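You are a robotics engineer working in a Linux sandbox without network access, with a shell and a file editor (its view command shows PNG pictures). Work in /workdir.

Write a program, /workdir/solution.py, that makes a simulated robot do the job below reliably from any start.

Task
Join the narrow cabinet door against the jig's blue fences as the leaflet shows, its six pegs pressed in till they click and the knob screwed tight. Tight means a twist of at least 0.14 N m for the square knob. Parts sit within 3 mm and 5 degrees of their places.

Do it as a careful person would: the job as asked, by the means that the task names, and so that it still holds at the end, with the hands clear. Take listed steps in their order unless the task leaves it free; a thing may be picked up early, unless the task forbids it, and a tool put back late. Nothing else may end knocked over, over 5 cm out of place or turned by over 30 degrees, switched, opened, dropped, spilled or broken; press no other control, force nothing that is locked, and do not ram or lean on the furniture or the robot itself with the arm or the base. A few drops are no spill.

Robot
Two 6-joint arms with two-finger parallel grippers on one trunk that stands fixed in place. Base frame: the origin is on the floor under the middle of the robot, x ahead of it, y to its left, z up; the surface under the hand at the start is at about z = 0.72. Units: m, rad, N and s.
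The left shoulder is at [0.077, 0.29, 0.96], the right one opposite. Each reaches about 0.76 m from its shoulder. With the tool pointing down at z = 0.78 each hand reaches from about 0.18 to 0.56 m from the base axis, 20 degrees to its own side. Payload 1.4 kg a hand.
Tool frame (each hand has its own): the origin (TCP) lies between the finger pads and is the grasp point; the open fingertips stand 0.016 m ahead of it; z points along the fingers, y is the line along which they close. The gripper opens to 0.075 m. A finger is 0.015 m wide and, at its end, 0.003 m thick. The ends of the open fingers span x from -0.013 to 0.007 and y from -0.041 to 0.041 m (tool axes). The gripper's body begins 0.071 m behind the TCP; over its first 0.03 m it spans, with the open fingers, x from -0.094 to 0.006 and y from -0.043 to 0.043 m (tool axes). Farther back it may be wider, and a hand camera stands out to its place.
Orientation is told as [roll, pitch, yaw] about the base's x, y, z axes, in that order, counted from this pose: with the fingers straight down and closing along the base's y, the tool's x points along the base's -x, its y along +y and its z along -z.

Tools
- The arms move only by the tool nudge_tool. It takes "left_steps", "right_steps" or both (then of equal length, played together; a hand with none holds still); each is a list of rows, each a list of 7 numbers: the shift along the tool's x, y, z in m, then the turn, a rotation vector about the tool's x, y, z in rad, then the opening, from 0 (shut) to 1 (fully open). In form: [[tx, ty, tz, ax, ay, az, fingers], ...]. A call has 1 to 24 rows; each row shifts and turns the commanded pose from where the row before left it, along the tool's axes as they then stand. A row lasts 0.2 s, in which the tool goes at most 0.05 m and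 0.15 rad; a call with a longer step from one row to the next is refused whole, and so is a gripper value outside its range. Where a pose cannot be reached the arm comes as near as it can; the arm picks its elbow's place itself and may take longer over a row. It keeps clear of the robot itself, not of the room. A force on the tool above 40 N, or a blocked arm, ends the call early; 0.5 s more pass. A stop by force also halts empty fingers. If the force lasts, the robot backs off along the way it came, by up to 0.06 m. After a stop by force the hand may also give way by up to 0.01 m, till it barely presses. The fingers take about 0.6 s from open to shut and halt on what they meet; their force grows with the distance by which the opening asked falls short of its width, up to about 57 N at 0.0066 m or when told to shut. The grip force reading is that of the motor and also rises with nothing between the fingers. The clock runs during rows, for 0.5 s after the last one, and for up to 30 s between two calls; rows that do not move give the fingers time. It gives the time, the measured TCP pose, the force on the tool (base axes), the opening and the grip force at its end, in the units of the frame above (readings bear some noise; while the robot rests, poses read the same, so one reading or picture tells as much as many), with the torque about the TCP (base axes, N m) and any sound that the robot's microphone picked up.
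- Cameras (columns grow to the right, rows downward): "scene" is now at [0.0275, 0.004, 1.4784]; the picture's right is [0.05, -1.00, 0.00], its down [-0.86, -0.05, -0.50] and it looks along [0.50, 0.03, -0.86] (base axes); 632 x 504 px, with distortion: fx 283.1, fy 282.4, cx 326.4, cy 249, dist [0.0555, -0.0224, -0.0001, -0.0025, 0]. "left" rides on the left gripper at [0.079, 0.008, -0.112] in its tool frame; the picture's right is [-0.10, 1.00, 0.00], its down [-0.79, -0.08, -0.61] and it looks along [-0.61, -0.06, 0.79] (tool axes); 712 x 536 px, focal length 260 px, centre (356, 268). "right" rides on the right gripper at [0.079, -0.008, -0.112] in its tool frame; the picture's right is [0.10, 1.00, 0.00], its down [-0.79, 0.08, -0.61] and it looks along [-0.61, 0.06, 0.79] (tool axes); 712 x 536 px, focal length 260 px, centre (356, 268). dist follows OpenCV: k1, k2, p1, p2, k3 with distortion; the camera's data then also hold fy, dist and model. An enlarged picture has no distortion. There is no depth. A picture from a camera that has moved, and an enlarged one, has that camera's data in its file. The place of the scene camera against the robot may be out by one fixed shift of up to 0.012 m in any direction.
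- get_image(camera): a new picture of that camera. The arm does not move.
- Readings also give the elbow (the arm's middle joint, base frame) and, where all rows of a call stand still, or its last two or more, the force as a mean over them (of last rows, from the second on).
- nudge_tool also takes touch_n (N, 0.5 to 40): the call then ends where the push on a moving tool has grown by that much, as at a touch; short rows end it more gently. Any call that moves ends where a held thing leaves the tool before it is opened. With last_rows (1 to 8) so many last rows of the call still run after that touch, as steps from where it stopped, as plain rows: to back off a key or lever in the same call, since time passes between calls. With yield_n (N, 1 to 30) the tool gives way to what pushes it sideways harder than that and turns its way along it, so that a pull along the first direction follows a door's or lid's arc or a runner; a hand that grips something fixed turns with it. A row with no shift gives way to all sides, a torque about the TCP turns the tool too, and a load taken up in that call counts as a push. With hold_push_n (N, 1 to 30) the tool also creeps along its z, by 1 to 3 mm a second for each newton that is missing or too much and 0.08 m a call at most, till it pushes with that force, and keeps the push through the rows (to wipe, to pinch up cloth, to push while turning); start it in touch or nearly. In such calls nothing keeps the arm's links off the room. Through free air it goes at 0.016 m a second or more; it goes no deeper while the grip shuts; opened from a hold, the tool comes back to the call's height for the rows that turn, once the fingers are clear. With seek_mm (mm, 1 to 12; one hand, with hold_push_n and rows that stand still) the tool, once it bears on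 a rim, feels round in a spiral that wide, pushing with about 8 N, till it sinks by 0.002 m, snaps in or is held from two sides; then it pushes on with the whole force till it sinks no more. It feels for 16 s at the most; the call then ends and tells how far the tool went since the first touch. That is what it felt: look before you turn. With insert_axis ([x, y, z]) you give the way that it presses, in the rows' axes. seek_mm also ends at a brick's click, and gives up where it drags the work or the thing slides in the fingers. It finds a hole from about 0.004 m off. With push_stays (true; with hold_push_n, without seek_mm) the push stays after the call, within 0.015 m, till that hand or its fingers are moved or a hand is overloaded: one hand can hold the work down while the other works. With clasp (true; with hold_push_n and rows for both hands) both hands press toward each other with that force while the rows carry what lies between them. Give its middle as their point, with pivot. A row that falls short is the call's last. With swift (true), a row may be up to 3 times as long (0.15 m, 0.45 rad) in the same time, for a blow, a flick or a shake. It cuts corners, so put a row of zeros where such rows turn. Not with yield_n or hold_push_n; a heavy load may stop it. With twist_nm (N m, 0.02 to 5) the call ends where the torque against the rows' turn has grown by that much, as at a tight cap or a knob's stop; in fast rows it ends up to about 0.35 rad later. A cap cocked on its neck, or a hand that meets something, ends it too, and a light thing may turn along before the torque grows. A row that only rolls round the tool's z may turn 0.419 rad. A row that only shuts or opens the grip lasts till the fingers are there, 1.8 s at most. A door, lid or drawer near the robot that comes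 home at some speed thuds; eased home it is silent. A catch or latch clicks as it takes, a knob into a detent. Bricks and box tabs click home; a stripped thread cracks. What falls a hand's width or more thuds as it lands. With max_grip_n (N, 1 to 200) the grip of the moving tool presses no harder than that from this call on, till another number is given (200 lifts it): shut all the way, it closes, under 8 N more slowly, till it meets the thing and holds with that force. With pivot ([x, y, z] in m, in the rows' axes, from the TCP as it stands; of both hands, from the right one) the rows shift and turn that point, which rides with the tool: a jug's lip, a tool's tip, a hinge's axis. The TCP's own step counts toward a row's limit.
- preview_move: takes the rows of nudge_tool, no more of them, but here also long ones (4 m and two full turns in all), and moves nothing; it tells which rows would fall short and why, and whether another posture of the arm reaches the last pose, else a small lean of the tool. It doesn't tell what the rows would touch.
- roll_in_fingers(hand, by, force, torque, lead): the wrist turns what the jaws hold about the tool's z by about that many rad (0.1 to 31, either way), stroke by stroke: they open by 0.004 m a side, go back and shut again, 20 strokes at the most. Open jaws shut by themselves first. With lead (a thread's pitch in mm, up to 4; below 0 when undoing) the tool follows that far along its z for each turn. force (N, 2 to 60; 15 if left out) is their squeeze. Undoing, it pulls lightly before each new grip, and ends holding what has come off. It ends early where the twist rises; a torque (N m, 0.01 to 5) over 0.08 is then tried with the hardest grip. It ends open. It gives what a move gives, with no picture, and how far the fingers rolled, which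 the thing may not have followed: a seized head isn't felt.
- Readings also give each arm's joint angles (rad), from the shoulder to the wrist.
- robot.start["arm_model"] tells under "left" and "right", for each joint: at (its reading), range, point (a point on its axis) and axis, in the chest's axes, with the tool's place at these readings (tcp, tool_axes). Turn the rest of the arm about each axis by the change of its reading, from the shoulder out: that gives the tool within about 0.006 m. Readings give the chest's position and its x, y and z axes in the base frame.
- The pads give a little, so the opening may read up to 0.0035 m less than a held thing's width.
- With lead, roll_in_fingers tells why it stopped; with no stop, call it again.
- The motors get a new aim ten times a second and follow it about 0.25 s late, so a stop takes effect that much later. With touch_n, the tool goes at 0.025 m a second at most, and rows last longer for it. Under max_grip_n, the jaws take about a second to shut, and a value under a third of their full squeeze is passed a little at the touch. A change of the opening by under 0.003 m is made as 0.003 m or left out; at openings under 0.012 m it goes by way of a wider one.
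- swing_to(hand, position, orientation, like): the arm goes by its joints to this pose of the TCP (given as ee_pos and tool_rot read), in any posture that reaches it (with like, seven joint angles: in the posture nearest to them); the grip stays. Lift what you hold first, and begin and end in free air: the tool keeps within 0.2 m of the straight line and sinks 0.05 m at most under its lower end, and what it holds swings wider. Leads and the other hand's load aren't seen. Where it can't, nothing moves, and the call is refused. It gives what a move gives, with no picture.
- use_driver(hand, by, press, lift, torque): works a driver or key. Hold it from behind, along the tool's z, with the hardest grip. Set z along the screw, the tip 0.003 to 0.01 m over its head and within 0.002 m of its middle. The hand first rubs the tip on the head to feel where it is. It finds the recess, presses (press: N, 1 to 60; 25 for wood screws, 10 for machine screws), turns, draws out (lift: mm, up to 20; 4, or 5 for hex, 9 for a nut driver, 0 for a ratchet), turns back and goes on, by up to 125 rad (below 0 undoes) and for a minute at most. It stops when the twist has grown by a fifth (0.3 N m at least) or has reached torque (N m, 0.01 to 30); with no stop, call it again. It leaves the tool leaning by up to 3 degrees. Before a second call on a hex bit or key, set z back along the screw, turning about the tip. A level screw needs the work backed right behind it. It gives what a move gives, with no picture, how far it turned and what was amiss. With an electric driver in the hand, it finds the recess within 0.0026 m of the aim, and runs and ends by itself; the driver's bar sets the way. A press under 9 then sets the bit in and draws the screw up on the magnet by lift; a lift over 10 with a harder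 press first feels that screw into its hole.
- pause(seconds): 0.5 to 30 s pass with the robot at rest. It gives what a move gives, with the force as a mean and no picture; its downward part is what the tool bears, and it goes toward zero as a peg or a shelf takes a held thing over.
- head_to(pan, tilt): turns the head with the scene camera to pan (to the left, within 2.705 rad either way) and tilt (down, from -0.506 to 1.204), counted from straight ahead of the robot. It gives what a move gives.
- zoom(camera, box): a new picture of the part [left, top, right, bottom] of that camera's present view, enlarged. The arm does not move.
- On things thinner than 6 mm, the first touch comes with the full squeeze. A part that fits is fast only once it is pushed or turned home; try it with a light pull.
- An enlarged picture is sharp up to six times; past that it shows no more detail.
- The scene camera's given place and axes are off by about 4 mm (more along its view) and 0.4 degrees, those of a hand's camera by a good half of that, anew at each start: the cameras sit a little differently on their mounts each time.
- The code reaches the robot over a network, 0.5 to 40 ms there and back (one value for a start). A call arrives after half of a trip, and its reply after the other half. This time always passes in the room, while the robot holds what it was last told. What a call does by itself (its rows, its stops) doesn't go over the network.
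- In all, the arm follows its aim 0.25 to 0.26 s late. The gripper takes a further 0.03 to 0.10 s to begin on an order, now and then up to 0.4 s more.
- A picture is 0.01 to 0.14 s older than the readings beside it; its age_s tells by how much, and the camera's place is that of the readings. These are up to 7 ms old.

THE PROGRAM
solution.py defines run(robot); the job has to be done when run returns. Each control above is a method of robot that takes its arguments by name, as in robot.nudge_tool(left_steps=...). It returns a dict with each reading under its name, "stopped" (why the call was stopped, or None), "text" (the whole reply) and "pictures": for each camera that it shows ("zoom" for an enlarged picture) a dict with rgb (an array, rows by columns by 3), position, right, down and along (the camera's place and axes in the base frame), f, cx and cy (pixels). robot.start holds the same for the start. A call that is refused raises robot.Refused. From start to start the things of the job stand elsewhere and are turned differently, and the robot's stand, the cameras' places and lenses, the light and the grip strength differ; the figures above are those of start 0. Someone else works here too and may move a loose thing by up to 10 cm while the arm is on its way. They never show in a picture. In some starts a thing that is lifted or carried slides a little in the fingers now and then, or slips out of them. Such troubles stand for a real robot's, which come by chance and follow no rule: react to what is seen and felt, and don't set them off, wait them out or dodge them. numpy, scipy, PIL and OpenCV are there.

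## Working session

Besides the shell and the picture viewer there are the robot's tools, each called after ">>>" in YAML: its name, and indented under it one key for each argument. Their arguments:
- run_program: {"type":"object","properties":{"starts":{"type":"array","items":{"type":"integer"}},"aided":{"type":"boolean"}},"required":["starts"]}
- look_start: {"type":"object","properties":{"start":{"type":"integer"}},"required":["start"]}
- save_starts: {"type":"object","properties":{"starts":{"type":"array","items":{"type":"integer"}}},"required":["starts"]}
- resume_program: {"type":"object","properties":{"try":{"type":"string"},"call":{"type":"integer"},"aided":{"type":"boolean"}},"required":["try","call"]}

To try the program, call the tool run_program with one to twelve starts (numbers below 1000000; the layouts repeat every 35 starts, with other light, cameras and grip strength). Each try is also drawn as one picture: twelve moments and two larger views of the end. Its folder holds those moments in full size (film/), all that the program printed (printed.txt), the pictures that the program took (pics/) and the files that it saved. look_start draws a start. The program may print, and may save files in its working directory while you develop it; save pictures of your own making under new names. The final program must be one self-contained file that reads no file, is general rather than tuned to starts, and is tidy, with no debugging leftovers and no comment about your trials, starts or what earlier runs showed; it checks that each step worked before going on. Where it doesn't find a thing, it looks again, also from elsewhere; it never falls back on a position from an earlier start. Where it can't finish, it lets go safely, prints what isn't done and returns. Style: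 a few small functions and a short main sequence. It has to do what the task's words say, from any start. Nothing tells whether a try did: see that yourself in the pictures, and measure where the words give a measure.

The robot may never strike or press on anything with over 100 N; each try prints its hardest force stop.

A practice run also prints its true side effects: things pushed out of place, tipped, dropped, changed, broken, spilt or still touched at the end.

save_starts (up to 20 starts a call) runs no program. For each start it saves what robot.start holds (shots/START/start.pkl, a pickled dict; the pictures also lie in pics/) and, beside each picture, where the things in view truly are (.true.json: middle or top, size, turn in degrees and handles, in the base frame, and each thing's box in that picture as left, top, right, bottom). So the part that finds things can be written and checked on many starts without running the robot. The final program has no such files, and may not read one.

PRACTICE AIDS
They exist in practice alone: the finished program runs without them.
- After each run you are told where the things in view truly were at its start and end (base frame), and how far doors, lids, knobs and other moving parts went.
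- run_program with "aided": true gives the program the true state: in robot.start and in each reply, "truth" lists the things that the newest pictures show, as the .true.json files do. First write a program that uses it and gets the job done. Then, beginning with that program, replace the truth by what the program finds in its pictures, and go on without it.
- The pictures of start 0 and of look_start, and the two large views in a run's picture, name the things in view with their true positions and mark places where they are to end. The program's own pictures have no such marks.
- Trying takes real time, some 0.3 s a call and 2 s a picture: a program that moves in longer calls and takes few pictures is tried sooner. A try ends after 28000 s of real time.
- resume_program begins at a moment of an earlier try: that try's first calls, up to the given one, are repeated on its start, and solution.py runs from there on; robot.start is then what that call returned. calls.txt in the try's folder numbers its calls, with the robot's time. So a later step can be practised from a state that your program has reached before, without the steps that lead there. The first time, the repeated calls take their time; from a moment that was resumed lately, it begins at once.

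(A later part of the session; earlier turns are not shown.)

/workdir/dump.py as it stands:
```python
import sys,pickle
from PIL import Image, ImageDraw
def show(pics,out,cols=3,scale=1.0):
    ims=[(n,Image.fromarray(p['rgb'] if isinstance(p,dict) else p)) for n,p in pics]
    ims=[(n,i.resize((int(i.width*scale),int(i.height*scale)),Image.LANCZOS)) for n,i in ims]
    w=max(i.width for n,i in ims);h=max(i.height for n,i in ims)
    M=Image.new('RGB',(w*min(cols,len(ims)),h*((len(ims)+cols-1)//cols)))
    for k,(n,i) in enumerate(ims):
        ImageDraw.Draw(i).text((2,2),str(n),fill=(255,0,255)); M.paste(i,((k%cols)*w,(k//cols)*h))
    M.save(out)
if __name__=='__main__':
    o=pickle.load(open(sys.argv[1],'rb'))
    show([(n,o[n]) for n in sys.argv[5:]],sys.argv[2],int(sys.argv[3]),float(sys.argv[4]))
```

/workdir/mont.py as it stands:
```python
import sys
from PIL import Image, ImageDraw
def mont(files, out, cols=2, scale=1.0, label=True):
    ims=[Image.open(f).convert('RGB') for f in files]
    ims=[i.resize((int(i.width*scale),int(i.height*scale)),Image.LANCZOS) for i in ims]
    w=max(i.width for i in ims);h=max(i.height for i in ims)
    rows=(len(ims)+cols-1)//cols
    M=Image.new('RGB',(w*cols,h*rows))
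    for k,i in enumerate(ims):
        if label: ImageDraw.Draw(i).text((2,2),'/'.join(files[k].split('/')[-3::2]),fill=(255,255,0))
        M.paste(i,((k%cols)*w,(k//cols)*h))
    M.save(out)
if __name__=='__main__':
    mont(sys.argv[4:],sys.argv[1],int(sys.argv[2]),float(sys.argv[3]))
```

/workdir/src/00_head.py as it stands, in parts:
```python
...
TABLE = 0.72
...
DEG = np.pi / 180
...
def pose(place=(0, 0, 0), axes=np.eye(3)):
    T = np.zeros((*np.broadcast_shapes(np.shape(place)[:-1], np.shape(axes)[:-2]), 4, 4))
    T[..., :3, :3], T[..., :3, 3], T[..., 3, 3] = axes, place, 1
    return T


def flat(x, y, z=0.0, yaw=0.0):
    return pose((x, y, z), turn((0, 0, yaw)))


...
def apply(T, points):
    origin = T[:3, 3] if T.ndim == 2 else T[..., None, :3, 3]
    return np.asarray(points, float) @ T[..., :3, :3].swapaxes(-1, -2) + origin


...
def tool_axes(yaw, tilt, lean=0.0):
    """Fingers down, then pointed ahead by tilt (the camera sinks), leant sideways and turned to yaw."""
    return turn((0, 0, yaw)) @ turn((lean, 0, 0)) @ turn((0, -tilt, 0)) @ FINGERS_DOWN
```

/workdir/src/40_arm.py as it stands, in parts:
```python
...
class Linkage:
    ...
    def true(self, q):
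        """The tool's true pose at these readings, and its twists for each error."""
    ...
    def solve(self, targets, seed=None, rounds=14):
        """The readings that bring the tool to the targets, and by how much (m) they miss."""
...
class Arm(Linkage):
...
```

```bash
cd /workdir && cat src/50_bench.py src/60_carry.py
```

```text
# ---------------------------------------------------------------- the bench and what lies on it

PARTS = ["stile", "stile", "rail", "rail", "knob rail", "panel", "panel", "knob", "holder"] + ["peg"] * 6
TIP_SIDES = [(5.5, 16), (-5.2, 15), (-23.2, -6), (-70, -61), (6, -61), (6, -6)]


def finger_points():
    """Points on the edges of the finger on the +y side when shut, with the room that each needs."""
    corners = np.array([(x, np.interp(-z, (-16, 6, 61), (3.2, 6, 26)), z) for x, z in TIP_SIDES])
    shares = [np.linspace(0, 1, n, endpoint=False)[:, None] for n in (4, 8, 6, 1, 6, 8)]
    outer = np.vstack([a + (b - a) * share for a, b, share in zip(corners, np.roll(corners, -1, 0), shares)])
    points = np.vstack([outer, outer * (1, 0, 1)]) / 1000
    return points, np.interp(-points[:, 2], (0, 0.05), (0.0, 0.003))


FINGER_POINTS, FINGER_ROOM = finger_points()
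BODY_POINTS = np.array([(x, y, z) for x in (-94, -60, -25, 6) for y in np.linspace(-43, 43, 7) for z in (-71, -101)]) / 1000
STALK_POINTS = np.array([(79, 0, -114), (60, 0, -119), (40, 0, -124), (20, 0, -129), (-44, 0, -140), (-44, 0, -190)]) / 1000
STALK_ROOM = [0.017, 0.01, 0.01, 0.01, 0.045, 0.055]


def hand_points(opening):
    finger = FINGER_POINTS + (0, opening / 2, 0)
    return (np.vstack([finger, finger * (1, -1, 1), BODY_POINTS, STALK_POINTS]),
            np.r_[FINGER_ROOM, FINGER_ROOM, np.full(len(BODY_POINTS), 0.003), STALK_ROOM])


def clearance(poses, points, room, things):
    """For each pose, the least gap between the points that ride on it and the things; up to 3 cm."""
    gaps = np.full(len(poses), 0.03)
    for thing in things:
        relative = inverse(thing.pose) @ poses
        near = np.flatnonzero(thing.shape.distance(relative[:, :3, 3]) < norm(points).max() + 0.06)
        spots = apply(relative[near], points)
        rooms = np.broadcast_to(room, spots.shape[:2])
        low, high = thing.shape.bounds
        rows, columns = np.nonzero(np.maximum(low - spots, spots - high).max(-1) - rooms < 0.03)
        np.minimum.at(gaps, near[rows], thing.shape.distance(spots[rows, columns]) - rooms[rows, columns])
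    return gaps


def block(kind, *bounds):
    return Thing(kind, np.eye(4), Shape([box(*np.multiply(bounds, 1000))], step=500))


class Bench:
    """What is known about the table, the things on it and the arms."""

    def __init__(self, robot):
        self.robot, self.arms = robot, [Arm(robot, "left"), Arm(robot, "right")]
        self.loose, self.joined, self.active = [], [], None
        for arm in self.arms:
            arm.swing(arm.parking)
        robot.head_to(pan=0.0, tilt=1.04)
        picture = self.head_picture()
        view = Overview(picture, picture.told, [TRUNK])
        self.jig = view.find_jig()
        if self.jig.match < 0.6:
            raise Trouble("the jig is not in sight")
        self.leaflet, self.head = view.find_leaflet(self.jig), view.camera
        self.front = view.table_edge(apply(self.jig.pose, (-0.19, -0.165, 0)), (-1, 0, 0))[0]
        self.left = view.table_edge(apply(self.jig.pose, (-0.05, 0.05, 0)), (0, 1, 0))[1]
        self.table = block("table", -1, 2, -2, 2, 0, TABLE)
        self.furniture = [self.leaflet, block("chest", self.jig.place[0] - 0.14, 2, self.left, 2, 0, TABLE + 0.125),
                          block("trunk", -1, 0.15, -0.42, 0.42, 0.86, 0.94)]
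        self.find_loose(Overview(picture, self.head, [TRUNK, self.leaflet]))

    @property
    def things(self):
        """All that stands on the table."""
        return [thing for thing in (self.jig, *self.joined, *self.loose) if all(thing is not arm.held for arm in self.arms)]

    def head_picture(self):
        whole = Picture(self.robot.get_image(camera="scene")["pictures"]["scene"])
        tiles = []
        for xs, ys in itertools.product(((0.17, 0.45), (0.45, 0.83)), ((-0.6, -0.19), (-0.19, 0.19), (0.19, 0.6))):
            pixels = whole.pixels(whole.told, box(*xs, *ys, TABLE, TABLE))
            middle = (pixels.min(0) + pixels.max(0)) / 2
            half = whole.size / 2 * ((np.ptp(pixels, axis=0) + 8) / whole.size).max()
            tiles.append(self.robot.zoom(camera="scene", box=np.r_[middle - half, middle + half].tolist())["pictures"]["zoom"])
        return mosaic(tiles)

    def missing(self):
        return list((Counter(PARTS) - Counter(thing.kind for thing in self.joined + self.loose)).elements())

    def find_loose(self, view):
        missing = self.missing()
        self.loose += view.find_parts([kind for kind in missing if kind != "peg"], self.things)
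        self.loose += view.find_pegs(missing.count("peg"), self.things)

    def survey(self):
        """Forgets where the loose things were and looks for them anew."""
        self.use(None)
        self.loose = []
        self.find_loose(Overview(self.head_picture(), self.head, [TRUNK, self.leaflet]))

    def use(self, arm):
        """Only one arm at a time is over the table."""
        if self.active not in (None, arm):
            other, here = self.active, self.active.pose
            other.follow(other.line(shifted(here, (-0.03, 0, max(0.0, TABLE + 0.17 - here[2, 3])))))
            other.swing(other.parking)
        self.active = arm

    def gaps(self, tools, opening, ignore=(), held=None, hold=None):
        """How far the hand, and what it holds, stays from everything at each of these poses."""
        obstacles = [thing for thing in self.things + self.furniture if all(thing is not other for other in (held, *ignore))]
        gaps = clearance(tools, *hand_points(opening), obstacles + [self.table])
        if held is not None:
            gaps = np.minimum(gaps, clearance(tools, apply(inverse(hold), held.shape.skin), 0.0, obstacles + [self.table]))
        return gaps

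    def travel(self, arm, target):
        """Lifts the hand just enough to pass over everything, and brings it to the target."""
        self.use(arm)
        best = -np.inf, None
        for lift in (0.0, 0.015, 0.03, 0.05, 0.08, 0.12, 0.18):
            ends = [shifted(T, UP * max(0.0, min(arm.pose[2, 3], target[2, 3]) + lift - T[2, 3])) for T in (arm.pose, target)]
            down = arm.solve(straight(ends[1], target))[0]
            up = arm.line(ends[0])
            across = np.linspace(up[-1], down[0], int(np.abs(down[0] - up[-1]).max() / 0.025) + 2)
            tools = arm.true(across)[0]
            tools[:, 2, 3] = np.maximum(tools[:, 2, 3], np.linspace(tools[0, 2, 3], tools[-1, 2, 3], len(tools)))
            across = arm.solve(tools, across, 5)[0]
            gap = self.gaps(arm.true(across)[0], max(arm.opening, arm.width), held=arm.held, hold=arm.hold).min()
            if gap > best[0]:
                best = gap, np.vstack([up, across, down])
            if gap > 0.012:
                break
        if best[0] < 0.002:
            raise Trouble("there is no free way")
        if not arm.follow(best[1], 0.6 if arm.held else 0.9):
            raise Trouble("the hand was stopped on its way")

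    def look(self, arm, focus=None, root=FIXED, enlarged=False):
        """Fits the things in the hand's picture; the arm learns from it. Tells how well the focus matched."""
        picture = arm.picture(apply(focus.pose, focus.shape.points), 0.015) if enlarged else arm.picture()
        tool, loose = arm.pose, [(focus, root)] if focus else []
        for thing in self.things:
            seen = picture.within(picture.pixels(tool @ arm.mount, apply(thing.pose, thing.shape.points))).mean()
            size = thing.shape.radius * picture.f / norm(thing.place - tool[:3, 3])
            if thing is not focus and seen > 0.05 and size > 25:
                loose.append((thing, FIXED))
        cover = [self.leaflet, *gripper_things(tool, arm.width)]
        if arm.held:
            arm.held.pose = tool @ inverse(arm.hold)
            cover.append(arm.held)
        rough = Fit([picture], tool, arm.mount, arm.doubt(arm.q), loose, cover).search()
        loose = [(thing, root if thing in (focus, self.jig) else sliding(0.001, min(0.03, 0.0006 / thing.shape.radius)))
                 for thing, root in loose]
        fit = Fit([picture], tool, arm.mount, arm.doubt(arm.q), loose, cover)
        fit.guess[:len(rough.guess)] = rough.guess
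        fit.refine()
        debug("look", fit, arm, focus)
        if fit.overall < 0.5:
            return 0.0
        arm.learn(arm.q, fit)
        for thing, T, match in zip(fit.things, fit.poses()[1:], fit.matches):
            if match > 0.5 and (thing is focus or thing in self.joined):
                thing.pose = T
        return fit.matches[0] if focus else fit.overall

    def calibrate(self, arm):
        """A few looks at the jig from different sides teach the arm its errors."""
        middle = apply(self.jig.pose, (-0.11, -0.165 + 0.04 * arm.sign, 0))
        ahead = np.arctan2(*(middle - arm.pivots[0])[1::-1])
        views = [((-0.05, 0, 0.17), 0, 12), ((-0.02, 0.05, 0.11), -0.7, 25), ((-0.05, -0.05, 0.1), 0.7, 15),
                 ((-0.03, 0, 0.08), 0, 30)]
        mounted, good = False, 0
        for offset, yaw, tilt in views * 2:
            target = pose(middle + offset, tool_axes(ahead + yaw, tilt * DEG))
            self.travel(arm, target)
            mounted = mounted or arm.find_mount()
            good += self.look(arm) > 0.6
            if mounted and good == len(views):
                return
        raise Trouble(f"the {arm.side} camera does not match what it sees")

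# ---------------------------------------------------------------- picking up and putting down

HOVER = 0.035
LYING = pose((0, 0, 0.007), turn((0, -np.pi / 2, 0)))
TILTS = np.r_[-40, -37, -33, -28, -20:41:10, 45, 50, 54] * DEG
Grip = namedtuple("Grip", "hold width opening cost")


@functools.cache
def pinch(tilt, depth):
    """The middle of the pad's level section, this high above its lowest corner, from the tool's origin."""
    corners = np.array([(x, 0, z) for x, z in TIP_SIDES]) @ tool_axes(0, tilt).T / 1000
    level = corners[:, 2].min() + depth
    return np.mean([a + (b - a) * (level - a[2]) / (b[2] - a[2]) for a, b in zip(corners, np.roll(corners, 1, 0))
                    if (a[2] < level) != (b[2] < level)], 0)


def hand_at(point, yaw, tilt, depth):
    return pose(point - turn((0, 0, yaw)) @ pinch(tilt, depth), tool_axes(yaw, tilt))


def grip_spots(thing):
    """Where the fingers may meet the thing: point, the way they point, its width, the pads' depth, and a cost."""
    half, quarter = np.pi, np.pi / 2
    if thing.kind == "peg" and abs(thing.pose[2, 2]) > 0.7:
        return [(thing.place + 0.0005 * UP, k * 15 * DEG, 0.014, 0.004, 0) for k in range(24)]
    if thing.kind == "peg":
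        along = np.arctan2(-thing.pose[1, 2], -thing.pose[0, 2])
        return [(apply(thing.pose, (0, 0, 0.001)), along + k * 15 * DEG, 0.014, 0.0056, 0) for k in (0, 12)] + [
            (apply(thing.pose, (0, 0, -0.006)), along + k * quarter, 0.022, 0.0056, 12) for k in (1, 3)] + [
            (thing.place, along + k * 15 * DEG, 0.018, 0.0056, 15 + abs(wrap(k, 12))) for k in range(24) if 0 < abs(wrap(k, 12)) < 5]
    spots = {"stile": [((0, y, 0.01), quarter, 0.042, 0.007, abs(y) * 40) for y in (0, -0.025, 0.025)],
             "panel": [((0, y, 0.01), quarter, 0.058, 0.0075, abs(y) * 30) for y in (0, -0.02, 0.02)],
             "knob": [((0, 0, 0.021), yaw, 0.03, 0.007, 0) for yaw in (0, quarter)]}.get(
        thing.kind, [((0, 0, 0.01), 0, 0.04, 0.007, 0)])
    return [(apply(thing.pose, point), heading(thing.pose) + yaw + flip + skew * DEG, width + abs(skew) / 2000, depth,
             cost + (skew != 0) * 15 + abs(skew) / 5)
            for point, yaw, width, depth, cost in spots for flip in (0, half)
            for skew in ((0,) if thing.kind in ("stile", "panel") else (0, -15, 15, -30, 30))]


def grips_of(thing):
    back, play = inverse(thing.pose), 0.007 if thing.kind == "peg" else 0.011
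    return [Grip(back @ hand_at(point, yaw, tilt, depth), width, width + play, cost + (tilt - 0.3) ** 2 / 2)
            for point, yaw, width, depth, cost in grip_spots(thing) for tilt in TILTS]


def strain(bench, arm, tools, opening, ignore):
    """A cost for having the hand at each of these poses: endless out of reach or in collision."""
    costs = np.full(len(tools), np.inf)
    wrists = apply(tools, [(-0.044, 0, -0.19)])[:, 0]
    some = np.flatnonzero((norm(wrists - arm.pivots[0]) < 0.64) & (tools[:, 2, 2] < -0.4))
    if len(some):
        q, miss = arm.solve(tools[some])
        some, q = some[miss < 3e-4], q[miss < 3e-4]
    if len(some):
        slack = np.minimum(q - arm.limits[0], arm.limits[1] - q)
        gaps = bench.gaps(tools[some], opening, ignore)
        costs[some] = np.where(gaps > 0, 4 * np.exp(-slack / 0.12).sum(1) + 12 * np.exp(-gaps.clip(0) / 0.001), np.inf)
    return costs


def strains(bench, arm, thing, grips, places):
    """The strain of each grip (rows) with the thing at each place (columns)."""
    costs = np.full((len(grips), len(places)), np.inf)
    for opening in {grip.opening for grip in grips}:
        rows = [k for k, grip in enumerate(grips) if grip.opening == opening]
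        tools = places[None] @ np.array([grips[k].hold for k in rows])[:, None]
        costs[rows] = strain(bench, arm, tools.reshape(-1, 4, 4), opening, [thing]).reshape(len(rows), -1)
    return costs


def as_peg_hold(hold):
    """The hold on a peg, turned about the peg so that it lies with the fingers level and from above."""
    hold = flat(0, 0, 0, np.pi / 2 - np.arctan2(hold[1, 1], hold[0, 1])) @ hold
    return hold if hold[0, 2] < 0 else flat(0, 0, 0, np.pi) @ hold


class Route:
    """Ways to bring a thing of some kind to one of the goals, if need be by putting it down and taking it anew."""

    def __init__(self, bench, kind, goals, goal_costs=0.0):
        self.bench, self.kind, self.goals, self.goal_costs = bench, kind, np.array(goals), goal_costs

    def to_goals(self, arm, thing, grips):
        costs = np.full((len(grips), len(self.goals)), np.inf)
        exact = [k for k, grip in enumerate(grips) if grip.cost < 10]
        costs[exact] = strains(self.bench, arm, thing, [grips[k] for k in exact], self.goals)
        return costs + self.goal_costs

    def stops(self, thing):
        """Free places in front of the jig, and for each what it costs to go on from there."""
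        bench, rest = self.bench, LYING if self.kind == "peg" else np.eye(4)
        spots = itertools.product(np.arange(max(bench.front + 0.05, 0.25), bench.jig.place[0] - 0.03, 0.04),
                                  np.arange(-0.2, min(0.21, bench.left - 0.08), 0.05))
        period = {"peg": 2 * np.pi, "stile": 2 * np.pi, "knob": np.pi / 2}.get(self.kind, np.pi)
        others = [other for other in bench.things if other is not thing]
        places = np.array([flat(x, y, TABLE, yaw) @ rest for x, y in spots for yaw in np.arange(0, 2 * np.pi, np.pi / 6)])
        places = places[clearance(places, thing.shape.skin, 0.0, others + bench.furniture) > 0.018]
        model = Thing(self.kind, flat(0, 0, TABLE) @ rest)
        grips, onward = grips_of(model), np.full(len(places), np.inf)
        for arm in bench.arms:
            costs = self.to_goals(arm, thing, grips).min(1) + [grip.cost for grip in grips]
            best = [k for k in np.argsort(costs)[:8] if costs[k] < np.inf]
            if best:
                there = strains(bench, arm, thing, [grips[k] for k in best], places) + costs[best, None]
                onward = np.minimum(onward, there.min(0))
        return places, np.minimum(onward, 100 + 50 * norm(places[:, :2, 3] - (0.33, 0)))

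    def first_grip(self):
        """The arm, thing and grip that begin the easiest way."""
        options = []
        for thing, arm in itertools.product(self.bench.loose, self.bench.arms):
            if thing.kind == self.kind:
                grips = grips_of(thing)
                costs = strains(self.bench, arm, thing, grips, thing.pose[None])[:, 0] + [grip.cost for grip in grips]
                best = [k for k in np.argsort(costs)[:40] if costs[k] < np.inf]
                grips = [self.as_held(grips[k]) for k in best], [grips[k] for k in best]
                if best:
                    options.append((arm, thing, *grips, costs[best], self.to_goals(arm, thing, grips[0]).min(1)))
        if not options:
            raise Trouble(f"no {self.kind} is in reach")
        if min((costs + onward).min() for *_, costs, onward in options) > 18:
            places, onward = self.stops(options[0][1])
            places, onward = places[np.argsort(onward)[:120]], np.sort(onward)[:120]
            for arm, thing, held, _, _, direct in options:
                by_stop = (strains(self.bench, arm, thing, held[:12], places) + onward).min(1) + 10
                direct[:12] = np.minimum(direct[:12], by_stop)
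        arm, thing, _, grips, costs, onward = min(options, key=lambda o: (o[4] + o[5].clip(max=999)).min())
        debug("plan", self.kind, arm.side, (costs + onward.clip(max=999)).min(), costs[(costs + onward.clip(max=999)).argmin()])
        return arm, thing, grips[(costs + onward.clip(max=999)).argmin()]

    def as_held(self, grip):
        standing = self.kind == "peg" and grip.cost < 10
        return grip._replace(hold=as_peg_hold(grip.hold)) if standing else grip

    def fetch(self):
        """Gives the arm that then holds such a thing, and the goal that it reaches best."""
        for _ in range(6):
            arm, thing, grip = self.first_grip()
            if not pick(self.bench, arm, thing, grip):
                continue
            held = [grip._replace(hold=arm.hold)]
            costs = self.to_goals(arm, thing, held)[0]
            if costs.min() < 18:
                return arm, self.goals[costs.argmin()]
            places, onward = self.stops(thing)
            onward = onward + strains(self.bench, arm, thing, held, places)[0]
            if costs.min() < onward.min() + 10:
                return arm, self.goals[costs.argmin()]
            put_down(self.bench, arm, places[onward.argmin()] if onward.min() < np.inf else thing.pose)
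        raise Trouble(f"the {self.kind} could not be brought into reach")


def descend(arm, target, stop_above=0.004):
    """Straight down onto the target, with a halt for correcting just above it."""
    above = shifted(target, stop_above * UP)
    if not arm.follow(arm.line(above), 0.4):
        raise Trouble("the hand met something on its way down")
    arm.settle(above, 0.001, 2)
    arm.follow(arm.line(target), 0.3)


def pick(bench, arm, thing, grip):
    """Takes the thing and lifts it; tells False if a close look shows that it lies otherwise than planned."""
    planned = thing.pose
    arm.opening = min(0.075, grip.opening + 0.016)
    bench.travel(arm, shifted(planned @ grip.hold, (HOVER + 0.01) * UP))
    if thing.kind == "peg":
        look_at_peg(bench, arm, thing)
    elif bench.look(arm, thing, sliding(0.003, 0.002 / thing.shape.radius)) < 0.5:
        raise Trouble(f"the {thing.kind} is not where it was")
    target = thing.pose @ grip.hold
    change = twist_to(planned @ grip.hold, target)
    if norm(change[:3]) > 0.008 or norm(change[3:]) > 0.25:
        return False
    gaps = [bench.gaps(target[None], grip.opening + extra, [thing])[0] for extra in (0, 0.005, 0.01)]
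    arm.opening = min(0.075, grip.opening + 0.005 * (np.array(gaps[1:]) > min(gaps[0], 0.002) - 1e-4).sum())
    arm.follow(arm.line(shifted(target, 0.025 * UP)), 0.5)
    descend(arm, target)
    arm.settle(target)
    debug("grasp", arm, thing, target)
    arm.grip(0.0, max_grip_n=SQUEEZE)
    arm.held, arm.hold = thing, inverse(thing.pose) @ arm.pose
    if thing.kind == "peg" and grip.cost < 10:
        arm.hold = as_peg_hold(arm.hold)
    arm.hold = centred(arm.hold, apply(inverse(arm.pose), apply(thing.pose, (0, 0, 0))))
    arm.follow(arm.line(shifted(arm.pose, HOVER * UP)), 0.4)
    check_hold(arm, grip.width)
    return True


SQUEEZE = 35


def centred(hold, origin):
    """The hold once the fingers have pushed the thing into their middle."""
    return hold @ pose((0, origin[1], 0))


def check_hold(arm, width=None):
    """Sees how the thing sits in the fingers."""
    thing = arm.held
    if arm.width < 0.003:
        arm.held = None
        raise Trouble(f"the {thing.kind} is not in the fingers")
    thing.pose = inverse(arm.hold)
    points = apply(arm.pose @ thing.pose, thing.shape.points)
    picture = arm.picture(points, 0.006)
    fingers = gripper_things(np.eye(4), arm.width)
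    for scale in (1, 4):
        root = spread(0.001, 0.0005, 0.001, 0.008, 0.025, 0.015) * scale
        fit = Fit([picture], np.eye(4), arm.mount, FIXED, [(thing, root)], fingers).search().refine()
        debug("hold", fit, arm, thing)
        if fit.matches[0] > 0.55:
            arm.hold = inverse(fit.poses()[1])
            return


def put_down(bench, arm, goal):
    thing = arm.held
    bench.travel(arm, shifted(goal @ arm.hold, (HOVER - 0.01) * UP))
    check_hold(arm)
    bench.look(arm)
    descend(arm, shifted(goal @ arm.hold, 0.0002 * UP), 0.003)
    debug("put", arm, thing, goal)
    let_go(arm)
    thing.pose = goal


def let_go(arm):
    arm.grip(arm.width + 0.008)
    arm.held = None
    arm.follow(arm.line(shifted(arm.pose, HOVER * UP)), 0.4)
```

```bash
cd /workdir && cat src/70_frame.py exp/util.py exp/e2.py build.py dev.py
```

```text
# ---------------------------------------------------------------- joining the frame

Slot = namedtuple("Slot", "kind x y yaw short aside")
SLOTS = [Slot("stile", -0.021, -0.165, 0, np.arange(0.016, 0.12, 0.02), 0.002),
         Slot("rail", -0.065, -0.02, 0, (0.028, 0.04, 0.055), 0.011),
         Slot("panel", -0.065, -0.0925, 0, (0.019, 0.03, 0.045), 0.001),
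         Slot("rail", -0.065, -0.165, 0, (0.05, 0.06), 0.0005),
         Slot("panel", -0.065, -0.2375, 0, (0.019, 0.03, 0.045), 0.001),
         Slot("knob rail", -0.065, -0.31, 0, (0.05, 0.06), 0.0005),
         Slot("stile", -0.109, -0.165, np.pi, (0.027,), 0.002)]
FACES = {"stile": (0.021, 0.165), "panel": (0.029, 0.052), "rail": (0.0452, 0.02), "knob rail": (0.0452, 0.02)}


def home_of(bench, slot):
    return bench.jig.pose @ flat(slot.x, slot.y, BOARD - TABLE, slot.yaw)


def offset(bench, part, slot):
    """How far the part lies beyond and to the left of its place, and by how much it is turned."""
    x, y, _ = apply(inverse(bench.jig.pose), part.place)
    return np.array([x - slot.x, y - slot.y, wrap(heading(part.pose) - heading(bench.jig.pose), np.pi)])


def pushing_poses(point, way, top, spread_apart):
    """Hand poses, with their openings and costs, in which the fingers touch a face at this point."""
    options = []
    for yaw, tilt in itertools.product(np.arange(-180, 180, 15) * DEG, np.array([0, 15, 30, 41, 48]) * DEG):
        for opening in (0.0, spread_apart) if abs(yaw) < 0.01 else (0.0,):
            axes = tool_axes(yaw, tilt)
            fingers = hand_points(opening)[0][:2 * len(FINGER_POINTS)] @ axes.T
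            lowest = fingers[:, 2].min() - 0.0025
            band = fingers[fingers[:, 2] - lowest < top]
            leading = band[band[:, 0] > band[:, 0].max() - 0.0006]
            place = -np.array([band[:, 0].max(), leading[:, 1].mean(), lowest])
            cost = (0 if opening else 3) + abs(np.sin(2 * yaw)) + (abs(yaw) > 2) * 2 + (tilt - 0.7) ** 2 * (1 + 3 * (abs(yaw) < 1))
            options.append((flat(*point, way) @ pose(place, axes), opening, cost))
    return options


def push(bench, part, way, distance_to_go, side=0.0):
    """Pushes the part in a direction of the jig, by the distance that a close look tells."""
    way = heading(bench.jig.pose) + way
    forward = turn((0, 0, way))[:, 0]

    def contact():
        askew = wrap(heading(part.pose) - way, np.pi / 2)
        depth = FACES[part.kind][int(abs(wrap(heading(part.pose) - way, np.pi)) > np.pi / 4)]
        return apply(flat(*part.place, way + askew), (-depth, side, 0))

    top, apart = {"stile": (0.019, 0.07), "panel": (0.012, 0.05)}.get(part.kind, (0.012, 0.014))
    first = contact()
    options = pushing_poses(first, way, top, apart if abs(wrap(heading(part.pose) - way, np.pi)) < 1 else 0.022)
    choices = []
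    for arm, (tool, opening, cost) in itertools.product(bench.arms, options):
        choices.append((arm, tool, opening, cost + 0.5 * (arm is not bench.active)))
    costs = np.array([choice[3] for choice in choices])
    for arm, opening in {(choice[0], choice[2]) for choice in choices}:
        rows = [k for k, choice in enumerate(choices) if choice[0] is arm and choice[2] == opening]
        tools = np.array([choices[k][1] for k in rows])
        costs[rows] += strain(bench, arm, shifted(tools, -0.006 * forward), opening, []) / 2
        costs[rows] += strain(bench, arm, shifted(tools, distance_to_go() * forward), opening, [part]) / 2
    if costs.min() == np.inf:
        raise Trouble(f"the {part.kind} can't be pushed")
    arm, tool, arm.opening, _ = choices[costs.argmin()]
    bench.travel(arm, shifted(tool, HOVER * UP - 0.006 * forward))
    find_again(bench, arm, part)
    tool = shifted(tool, contact() - first)
    distance = distance_to_go()
    debug("push", part.kind, arm.side, way, distance, arm.opening, costs.min())
    if distance > 0.0003:
        descend(arm, shifted(tool, -0.005 * forward))
        arm.follow(arm.line(shifted(tool, distance * forward)), 0.15)
        arm.settle(shifted(tool, distance * forward), 0.0008, 1)
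        debug("pushed", arm, twist_to(shifted(tool, distance * forward), arm.pose))
        part.pose = shifted(part.pose, forward * max(0.0, (arm.pose - tool)[:3, 3] @ forward))
        back = shifted(arm.pose, -0.005 * forward)
        arm.follow(arm.line(back, shifted(back, (HOVER + 0.01) * UP - 0.02 * forward)), 0.5)
        find_again(bench, arm, part)


def find_again(bench, arm, part):
    if bench.look(arm, part, sliding(0.003, 0.003 / part.shape.radius)) < 0.45:
        raise Trouble(f"the {part.kind} is not where it was")


def slide_home(bench, part, slot):
    """First sideways into line, then forward into the groove, till a look shows it in its place."""
    for _ in range(6):
        beyond, left, askew = offset(bench, part, slot)
        debug("offset", part.kind, beyond * 1000, left * 1000, askew / DEG)
        if abs(left) > (0.0016 if beyond < -0.003 else 0.0012) and (part.kind != "rail" or beyond < -0.02):
            sign = np.sign(left)
            push(bench, part, -sign * np.pi / 2, lambda: sign * offset(bench, part, slot)[1] + 0.0003)
        elif beyond < -0.0012 or abs(askew) * FACES[part.kind][1] > 0.0012:
            push(bench, part, 0.0, lambda: 0.0012 - offset(bench, part, slot)[0])
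        else:
            return
    raise Trouble(f"the {part.kind} does not go home")


def join(bench, slot):
    home, flips = home_of(bench, slot), (0,) if slot.kind == "stile" else (0, np.pi)
    goals = [shifted(home, bench.jig.pose[:3, :3] @ (-short, -slot.aside, 0)) @ flat(0, 0, 0, flip)
             for short in slot.short for flip in flips]
    arm, goal = Route(bench, slot.kind, goals, 20 * np.repeat(slot.short, len(flips))).fetch()
    part = arm.held
    put_down(bench, arm, goal)
    find_again(bench, arm, part)
    slide_home(bench, part, slot)
    bench.loose.remove(part)
    bench.joined.append(part)

import pickle,time,traceback
np.set_printoptions(precision=2,suppress=True,linewidth=200)
def overlay(fit,k=0):
    pic=fit.pictures[k]; im=pic.rgb.copy(); u=fit.project(pic,fit.visible())[0]
    for w in u: cv2.circle(im,(int(w[0]*16),int(w[1]*16)),10,(255,0,0),-1,cv2.LINE_AA,4)
    return im
COUNT=[0]; LOG=[]; CALLS=[0]
def save(name,im):
    COUNT[0]+=1; cv2.imwrite(f'o{COUNT[0]:03d}_{name}.jpg',im[...,::-1]); return COUNT[0]
def mm(t): return np.r_[t[:3]*1000,t[3:]/DEG].round(1)
def log(*a):
    s=f'[{CALLS[0]}] '+' '.join(f'{x:.3f}' if isinstance(x,float) else str(x) for x in a)
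    with open('log.txt','a') as f: f.write(s+'\n')
def debug(what,*a):
    if what=='look':
        fit,arm,focus=a; n=save('look',overlay(fit)); P=fit.poses()
        log(f'o{n} look',arm.side,f'{fit.overall:.2f}','arm',mm(twist_to(fit.starts[0],P[0])),*([focus.kind,f'{fit.matches[0]:.2f}',mm(twist_to(fit.starts[1],P[1]))[[0,1,5]]] if focus else []))
    elif what=='hold':
        fit,arm,thing=a; n=save('hold',overlay(fit)); log(f'o{n} hold',thing.kind,f'{fit.matches[0]:.2f} w{arm.width*1000:.1f}',mm(twist_to(fit.starts[1],fit.poses()[1])))
    elif what=='grasp':
        arm,thing,target=a; log('grasp',arm.side,thing.kind,thing.place.round(3),'tilt',round(np.arcsin(-target[2,0])/DEG),'miss',mm(twist_to(target,arm.pose)),arm.force)
    elif what=='put':
        arm,thing,goal=a; log('put',arm.side,thing.kind,goal[:3,3].round(3),'miss',mm(twist_to(goal,arm.pose@inverse(arm.hold))),arm.force)
    elif what=='pushed': log('pushed',mm(a[1]),a[0].force)
    else: log(what,*a)
class Counted:
    def __init__(s,r): s.r=r; s.start=r.start; s.Refused=r.Refused
    def __getattr__(s,n):
        f=getattr(s.r,n)
        def g(**k):
            CALLS[0]+=1; r=f(**k)
            extra=[l for l in r['text'].split('\n') if l and not l.split(':')[0].startswith(('left','right','time','chest','head','stops so'))] if n in('nudge_tool','roll_in_fingers','pause') else []
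            if extra: log('   >',' | '.join(extra)[:260])
            return r
        return g
def run(robot):
    t0=time.time()
    try:
        b=Bench(Counted(robot)); log('missing',b.missing(),'front',b.front,'left',b.left,'jig',b.jig.place)
        for arm in b.arms: b.calibrate(arm)
        for slot in SLOTS:
            join(b,slot); log('JOINED',slot.kind,time.time()-t0)
        b.use(None)
        print('done')
    except Exception as e:
        log(traceback.format_exc()); print('FAILED',repr(e))
import glob,sys
parts=sorted(glob.glob('src/[0-8]*.py'))+(sys.argv[1:] or ['src/90_main.py'])
open('solution.py','w').write('\n'.join(open(f).read() for f in parts))
import glob,pickle,sys,time,os
import numpy as np
np.set_printoptions(precision=2,suppress=True,linewidth=200)
for f in sorted(glob.glob('/workdir/src/[0-8]*.py')): exec(compile(open(f).read(),f,'exec'))
from dump import show
def overlay(fit,k=0):
    pic=fit.pictures[k]; im=pic.rgb.copy(); u=fit.project(pic,fit.visible())[0]
    for w in u: cv2.circle(im,(int(w[0]*16),int(w[1]*16)),12,(255,0,0),-1,cv2.LINE_AA,4)
    return im
KIND={'door stile':('stile',90),'door rail':('rail',90),'knob rail':('knob rail',90),'raised panel':('panel',90),'square knob':('knob',0),'peg holder':('holder',90)}
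def from_truth(truth):
    out=[]
    for t in truth:
        if t['name'] in KIND:
            k,a=KIND[t['name']]; out.append(Thing(k,flat(*t['centre'][:2],round(t['foot_top_z'][0],3),(t['yaw']+a)*DEG)))
    return out
def read_pose(r,h): return pose(r[h+'_ee_pos'],Rotation.from_euler('xyz',r[h+'_tool_rot']).as_matrix()@FINGERS_DOWN)
def draw(pic,cam,things,im=None,col=(255,0,0)):
    im=pic.rgb.copy() if im is None else im
    for t in things:
        f=Fit([pic],cam,np.eye(4),FIXED,[(t,FIXED)]); u=f.project(pic,f.visible())[0]
        for w in u: cv2.circle(im,(int(w[0]*16),int(w[1]*16)),10,col,-1,cv2.LINE_AA,4)
        c=pic.pixels(cam,t.place); cv2.putText(im,f'{t.kind} {t.match:.2f}',(int(c[0]),int(c[1])),0,0.45,(255,255,0),1)
    return im
def debug(*a): pass
```

```bash
cd /workdir && cat runs/010_start3/log.txt | cut -c1-220; cat runs/010_start0/printed.txt | tail -20; ls runs/010_start0/film
```

```text
[12] missing [] front 0.301 left 0.463 jig [0.52 0.23 0.72]
[15] o1 look left 0.74 arm [-2.6 -1.9  1.9 -1.3 -2.1 -1.2]
[17] o2 look left 0.73 arm [-0.8  1.7  0.7 -0.4 -0.4 -0.1]
[19] o3 look left 0.86 arm [-0.9  1.2 -1.5  0.2  0.2  0.1]
[21] o4 look left 0.83 arm [-0.6 -0.4 -0.5 -0.  -0.1 -0. ]
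[27] o5 look right 0.86 arm [ 0.5  1.4 -3.5 -1.6 -1.1  4. ]
[29] o6 look right 0.92 arm [ 2.9 -2.1  0.4 -0.4  0.1 -0.2]
[31] o7 look right 0.81 arm [-1.1  0.7 -0.8 -0.1  0.2  0.1]
[33] o8 look right 0.90 arm [ 1.4 -0.3  1.3  0.3 -0.1 -0.1]
[33] plan stile left 1.534 0.600
[38] o9 look left 0.71 arm [ 0.5 -1.1 -0.6 -0.1 -0.1  0.2] stile 0.96 [ 0.4 -0.8 -0. ]
[46] grasp left stile [0.32 0.05 0.72] tilt 20 miss [ 1.8 -0.2 -0.2  0.1 -0.2 -0.1] [-1.1  0.3  1.6]
[49] o10 hold stile 1.00 w41.8 [ 0.3  0.  -0.4  0.  -0.2 -0.1]
[51] o11 hold stile 1.00 w41.8 [ 0.1 -0.   0.  -0.  -0.1  0. ]
[52] o12 look left 0.85 arm [-1.6  1.1  0.4  0.1  0.   0. ]
[56] put left stile [0.48 0.06 0.73] miss [-0.5 -1.2  1.8  0.1  0.1 -0.1] [-0.1  0.6 -0.9]
[59] o13 look left 0.84 arm [-0.  -0.3 -0.8  0.   0.   0. ] stile 0.97 [ 0.3 -0.8 -0.1]
[59] offset stile -15.725 -2.759 -0.095
[64] o14 look right 0.80 arm [0.2 0.7 1.1 0.3 0.2 0. ] stile 0.77 [-0.2 -0.9  0.1]
[64] push stile right 1.573 0.004 0.022 1.497
[68] pushed [ 0.1 -2.5 -1.4 -0.3 -0.1 -0.4] [ 0.9  0.  -0.7]
[70] o15 look right 0.82 arm [-1.   1.1 -0.9 -0.   0.1  0.1] stile 0.83 [0.1 1.5 0. ]
[70] offset stile -15.857 -0.705 0.004
[72] o16 look right 0.82 arm [-0.7 -0.3 -0.5 -0.   0.1  0.2] stile 0.88 [-0.2 -0.  -0.2]
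[72] push stile right 0.002 0.017 0.070 0.988
[77] pushed [-0.6  0.1  0.1  0.  -0.  -0.1] [-2.9 -2.3  0.8]
[79] o17 look right 0.88 arm [ 0.9 -0.7 -1.4 -0.1 -0.  -0. ] stile 0.97 [-0.8  0.3  0.3]
[79] offset stile -0.182 -0.448 0.124
[79] JOINED stile 95.433
[79] plan rail left 4.629 0.630
[84] o18 look left 0.86 arm [ 0.2 -0.1  0.3 -0.   0.1  0.1] rail 0.86 [ 0.2 -0.8 -0.1]
[93] grasp left rail [0.29 0.38 0.72] tilt 10 miss [ 1.2  0.2 -0.2 -0.   0.  -0. ] [-0.2  0.4  0. ]
[96] o19 hold rail 0.87 w39.4 [-0.2  0.1  0.6  0.   0.3 -0. ]
[98] o20 hold rail 0.85 w39.4 [-0.1  0.   0.1 -0.  -0.   0. ]
[99] o21 look left 0.81 arm [-0.3  1.2  0.5 -0.1  0.   0.2]
[103] put left rail [0.43 0.2  0.73] miss [-2.2  0.1 -0.5  0.1  0.   0. ] [-0.7 -0.1  0.5]
[106] o22 look left 0.81 arm [ 0.2  0.4 -0.5  0.2  0.  -0.1] rail 0.87 [-1.7  0.2 -0.3]
[106] offset rail -29.664 -10.822 -0.320
[112] o23 look right 0.85 arm [-1.4  0.3 -0.6 -0.1 -0.   0. ] rail 0.93 [-0.3 -0.3  0.1]
[112] push rail right 1.573 0.011 0.022 1.502
[118] pushed [ 0.5 -0.7 -0.3 -0.2 -0.1 -0.1] [0.7 0.3 0.8]
[120] o24 look right 0.83 arm [-1.6  0.5 -2.  -0.1  0.1  0. ] rail 0.95 [ 0.2 -0.4  0.1]
[120] offset rail -29.737 -0.841 -0.116
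[122] o25 look right 0.84 arm [-0.2 -0.3  0.5 -0.1 -0.1 -0.1] rail 0.97 [-0.1 -0.1 -0.3]
[122] push rail right 0.002 0.031 0.014 1.385
[128] pushed [ 0.7 -0.8  1.2 -0.2  0.2  0.1] [-1.2 -2.9 -0.2]
[130] o26 look right 0.83 arm [-0.4 -0.7 -2.  -0.2  0.1 -0.1] rail 0.87 [-2.4 -0.2  0.5]
[130] offset rail -0.541 -1.103 0.064
[130] JOINED rail 152.670
[130] plan panel left 2.647 1.056
[136] o27 look left 0.77 arm [-1.7  0.5  0.4  0.  -0.1 -0.1] panel 0.76 [0.2 0.  0.1]
[143] grasp left panel [ 0.24 -0.24  0.72] tilt 30 miss [-1.   2.2 -1.7  0.5  0.2  0. ] [ 1.  -1.7  1.2]
[146] o28 hold panel 0.91 w57.3 [-1.4  0.1  0.1  0.1 -0.1  0. ]
[148] o29 hold panel 0.85 w57.3 [-0.  -0.  -0.   0.1 -0.  -0. ]
[149] o30 look left 0.78 arm [-1.1 -0.5 -0.4 -0.1  0.  -0.1]
[153] put left panel [0.43 0.14 0.73] miss [-3.5 -2.3  6.3 -1.   1.   0.2] [-0.3  2.9 19. ]
[156] o31 look left 0.77 arm [-0.2  0.5 -0.1 -0.1  0.1  0.1] panel 0.78 [-1.9  0.1  0.6]
[156] offset panel -31.865 -0.914 0.569
[158] o32 look left 0.80 arm [-0.3  1.1 -0.1  0.   0.  -0. ] panel 0.88 [-0.6 -1.1 -0.1]
[158] push panel left 0.002 0.034 0.050 1.003
[163] pushed [ 1.5 -1.2  1.7 -0.1 -0.2 -0.2] [-5.1 -1.7  9.3]
[165] o33 look left 0.80 arm [ 0.3 -0.1  0.2 -0.1  0.1 -0.1] panel 0.84 [-3.7 -1.  -0.6]
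[165] offset panel -1.032 -3.001 -0.107
[171] o34 look right 0.80 arm [ 0.9 -0.2  0.5 -0.  -0.  -0.1] panel 0.67 [ 0.7 -0.5 -0.2]
[171] push panel right 1.573 0.004 0.022 1.490
[176] pushed [ 0.8  1.4  1.6  0.6 -0.4 -0.1] [-0.4 -2.6  3.7]
[178] o35 look right 0.81 arm [-1.3  0.5 -1.  -0.1  0.1  0.1] panel 0.68 [ 0.4 -3.8 -0.1]
[178] offset panel 0.103 -2.068 -0.369
[180] o36 look right 0.81 arm [ 1.8 -0.5  1.3  0.1 -0.1 -0. ] panel 0.66 [-0.3  1.   0.2]
[180] push panel right 1.573 0.001 0.022 0.990
[185] pushed [ 0.5  0.7  1.   0.3 -0.1 -0.2] [-1.1 -4.2  5.9]
[187] o37 look right 0.83 arm [-1.2  0.3 -1.3 -0.1  0.2  0.1] panel 0.78 [ 0.3 -2.7 -0. ]
[187] offset panel 0.131 -1.666 -0.181
[189] o38 look right 0.79 arm [ 1.6 -0.5  1.2  0.1 -0.1 -0.1] panel 0.66 [-0.3  1.1  0.1]
[189] push panel right 1.573 0.001 0.022 0.990
[194] pushed [-0.  -0.3 -0.   0.1 -0.2  0.1] [-2.2 -2.   1.6]
[196] o39 look right 0.84 arm [-1.1  0.5 -0.9 -0.   0.1  0.1] panel 0.76 [ 0.3 -1.7 -0.2]
[196] offset panel 0.178 -1.666 -0.263
[198] o40 look right 0.77 arm [ 1.6 -0.6  1.   0.1 -0.1 -0.1] panel 0.61 [-0.4  1.   0.4]
[198] push panel right 1.573 0.001 0.022 0.990
[203] pushed [ 1.2  0.8  1.   0.1 -0.2 -0.1] [ 1.7 -0.1  4.2]
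[205] o41 look right 0.82 arm [-1.2  0.4 -1.  -0.1  0.1  0.1] panel 0.66 [ 0.4 -3.  -0.3]
[205] offset panel 0.170 -1.840 -0.226
[207] o42 look right 0.80 arm [ 1.6 -0.4  1.1  0.  -0.1 -0.1] panel 0.68 [-0.3  1.1  0.1]
[207] push panel right 1.573 0.001 0.022 0.990
[213] pushed [ 1.6  1.   1.2  0.2 -0.3 -0. ] [-2.1 -2.8  2.1]
[215] o43 look right 0.82 arm [-1.1  0.3 -1.  -0.1  0.1  0.1] panel 0.71 [ 0.3 -3.2 -0.1]
[215] Traceback (most recent call last):
  File "solution.py", line 1375, in run
    join(b,slot); log('JOINED',slot.kind,time.time()-t0)
    ~~~~^^^^^^^^
  File "solution.py", line 1328, in join
    slide_home(bench, part, slot)
    ~~~~~~~~~~^^^^^^^^^^^^^^^^^^^
  File "solution.py", line 1317, in slide_home
    raise Trouble(f"the {part.kind} does not go home")
<run_path>.Trouble: the panel does not go home

FAILED Trouble('the hand was stopped on its way')
00_0s.png
01_5s.png
02_5s.png
03_6s.png
04_15s.png
05_15s.png
06_21s.png
07_21s.png
08_27s.png
09_34s.png
10_34s.png
11_36s.png
```

View /workdir/runs/010_start0/film.png

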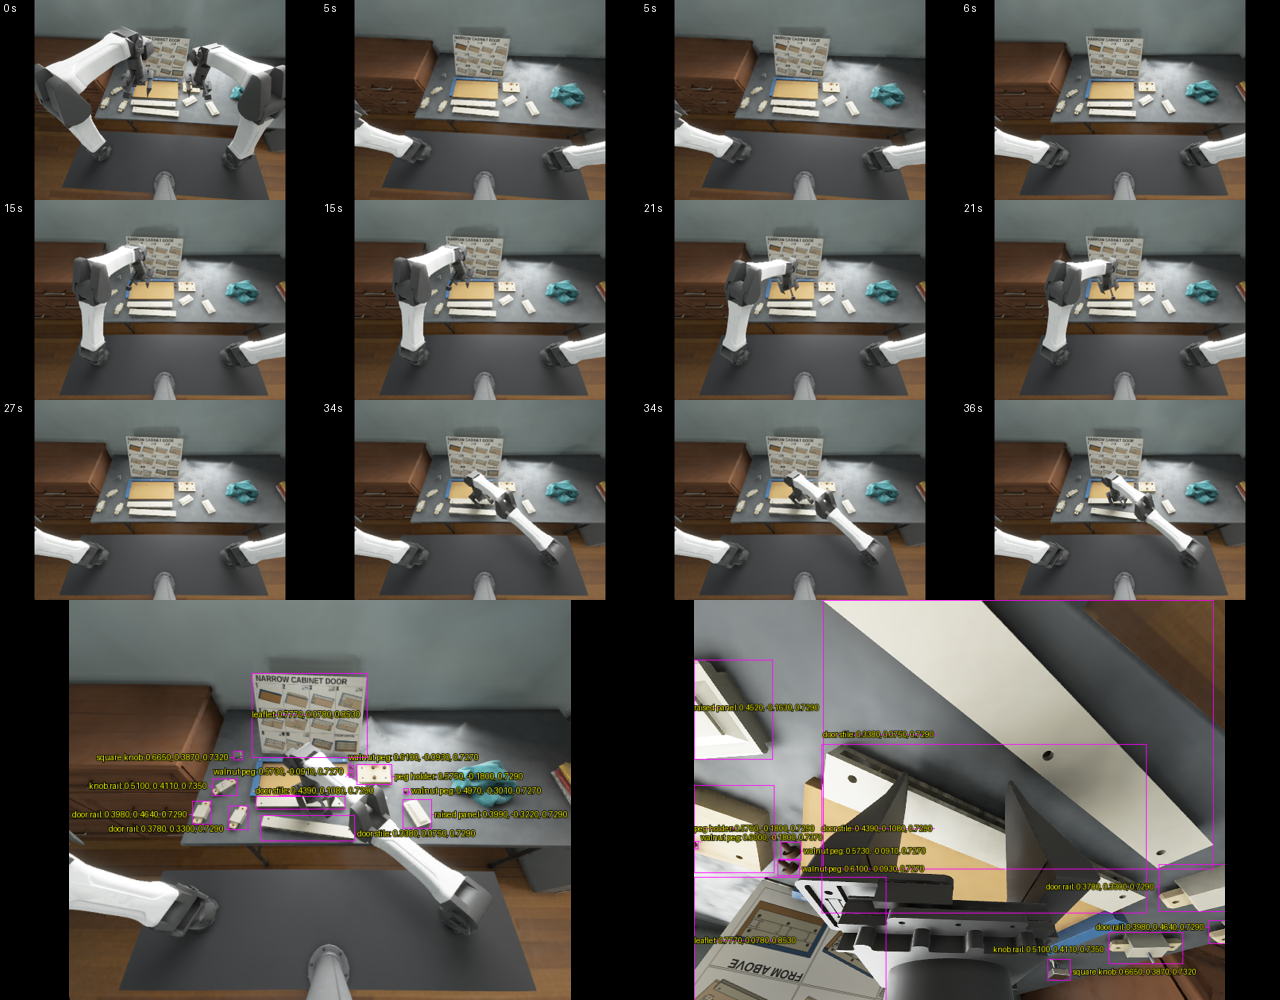

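```bash
cd /workdir && cat > t_ik.py <<'E'
from dev import *
start=pickle.load(open('shots/0/start.pkl','rb'))
class R: pass
r=R(); r.start=start
arm=Arm(r,'right')
arm.q=arm.solve(arm.parking)[0]; print(arm.q, arm.limits)
jig=flat(0.625,0.275,TABLE)
middle=apply(jig,(-0.11,-0.165+0.04*arm.sign,0)); ahead=np.arctan2(*(middle-arm.pivots[0])[1::-1])
for off,yaw,tilt in [((-0.05, 0, 0.17), 0, 12), ((-0.02, 0.05, 0.11), -0.7, 25), ((-0.05, -0.05, 0.1), 0.7, 15),((-0.03, 0, 0.08), 0, 30)]:
    T=pose(middle+off,tool_axes(ahead+yaw,tilt*DEG))
    for rounds in (12,13,14,15,30):
        q,m=arm.solve(T,rounds=rounds); print(T[:3,3],q,round(m*1000,1),arm.true(q)[0][:3,3])
E
python t_ik.py
```

```text
[-1.18  0.15  1.5   1.49  1.57 -0.28] [[-2.55 -1.51  0.36 -1.51  0.06 -2.03]
 [ 2.99  2.03  3.02  1.51  3.08  2.03]]
[0.47 0.07 0.89] [0.74 1.57 0.36 1.51 1.58 0.06] 144.1 [ 0.37 -0.02  0.71]
[0.47 0.07 0.89] [0.74 1.2  0.36 1.51 1.58 0.06] 230.7 [0.42 0.03 0.87]
[0.47 0.07 0.89] [0.74 1.48 0.36 1.51 1.58 0.06] 70.5 [ 0.39 -0.    0.75]
[0.47 0.07 0.89] [0.74 1.51 0.36 1.51 1.58 0.06] 189.2 [ 0.38 -0.01  0.74]
[0.47 0.07 0.89] [0.74 1.46 0.36 1.51 1.58 0.06] 198.2 [0.39 0.   0.76]
[0.49 0.12 0.83] [0.8  1.37 0.36 1.5  1.89 0.77] 281.8 [0.41 0.03 0.79]
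[0.49 0.12 0.83] [0.8  1.63 0.36 1.51 1.89 0.77] 146.6 [ 0.37 -0.01  0.68]
[0.49 0.12 0.83] [0.8  1.6  0.36 1.51 1.89 0.77] 256.8 [ 0.37 -0.01  0.7 ]
[0.49 0.12 0.83] [0.8  1.66 0.36 1.51 1.89 0.77] 242.7 [ 0.36 -0.02  0.67]
[0.49 0.12 0.83] [0.8  1.52 0.36 1.51 1.89 0.77] 266.7 [0.39 0.01 0.73]
[0.47 0.02 0.82] [ 0.67  1.06  0.84  1.03  1.4  -0.7 ] 0.0 [0.46 0.02 0.82]
[0.47 0.02 0.82] [ 0.67  1.06  0.84  1.03  1.4  -0.7 ] 0.0 [0.46 0.02 0.82]
[0.47 0.02 0.82] [ 0.67  1.06  0.84  1.03  1.4  -0.7 ] 0.0 [0.46 0.02 0.82]
[0.47 0.02 0.82] [ 0.67  1.06  0.84  1.03  1.4  -0.7 ] 0.0 [0.46 0.02 0.82]
[0.47 0.02 0.82] [ 0.67  1.06  0.84  1.03  1.4  -0.7 ] 0.0 [0.46 0.02 0.82]
[0.48 0.07 0.8 ] [0.72 0.99 1.12 0.5  1.59 0.03] 0.0 [0.48 0.07 0.8 ]
[0.48 0.07 0.8 ] [0.72 0.99 1.12 0.5  1.59 0.03] 0.0 [0.48 0.07 0.8 ]
[0.48 0.07 0.8 ] [0.72 0.99 1.12 0.5  1.59 0.03] 0.0 [0.48 0.07 0.8 ]
[0.48 0.07 0.8 ] [0.72 0.99 1.12 0.5  1.59 0.03] 0.0 [0.48 0.07 0.8 ]
[0.48 0.07 0.8 ] [0.72 0.99 1.12 0.5  1.59 0.03] 0.0 [0.48 0.07 0.8 ]
```

```bash
cd /workdir/runs/010_start3 && python ../../mont.py /tmp/m.png 2 1.0 o027_look.jpg o028_hold.jpg o040_look.jpg o041_look.jpg
```

```text
(no output)
```

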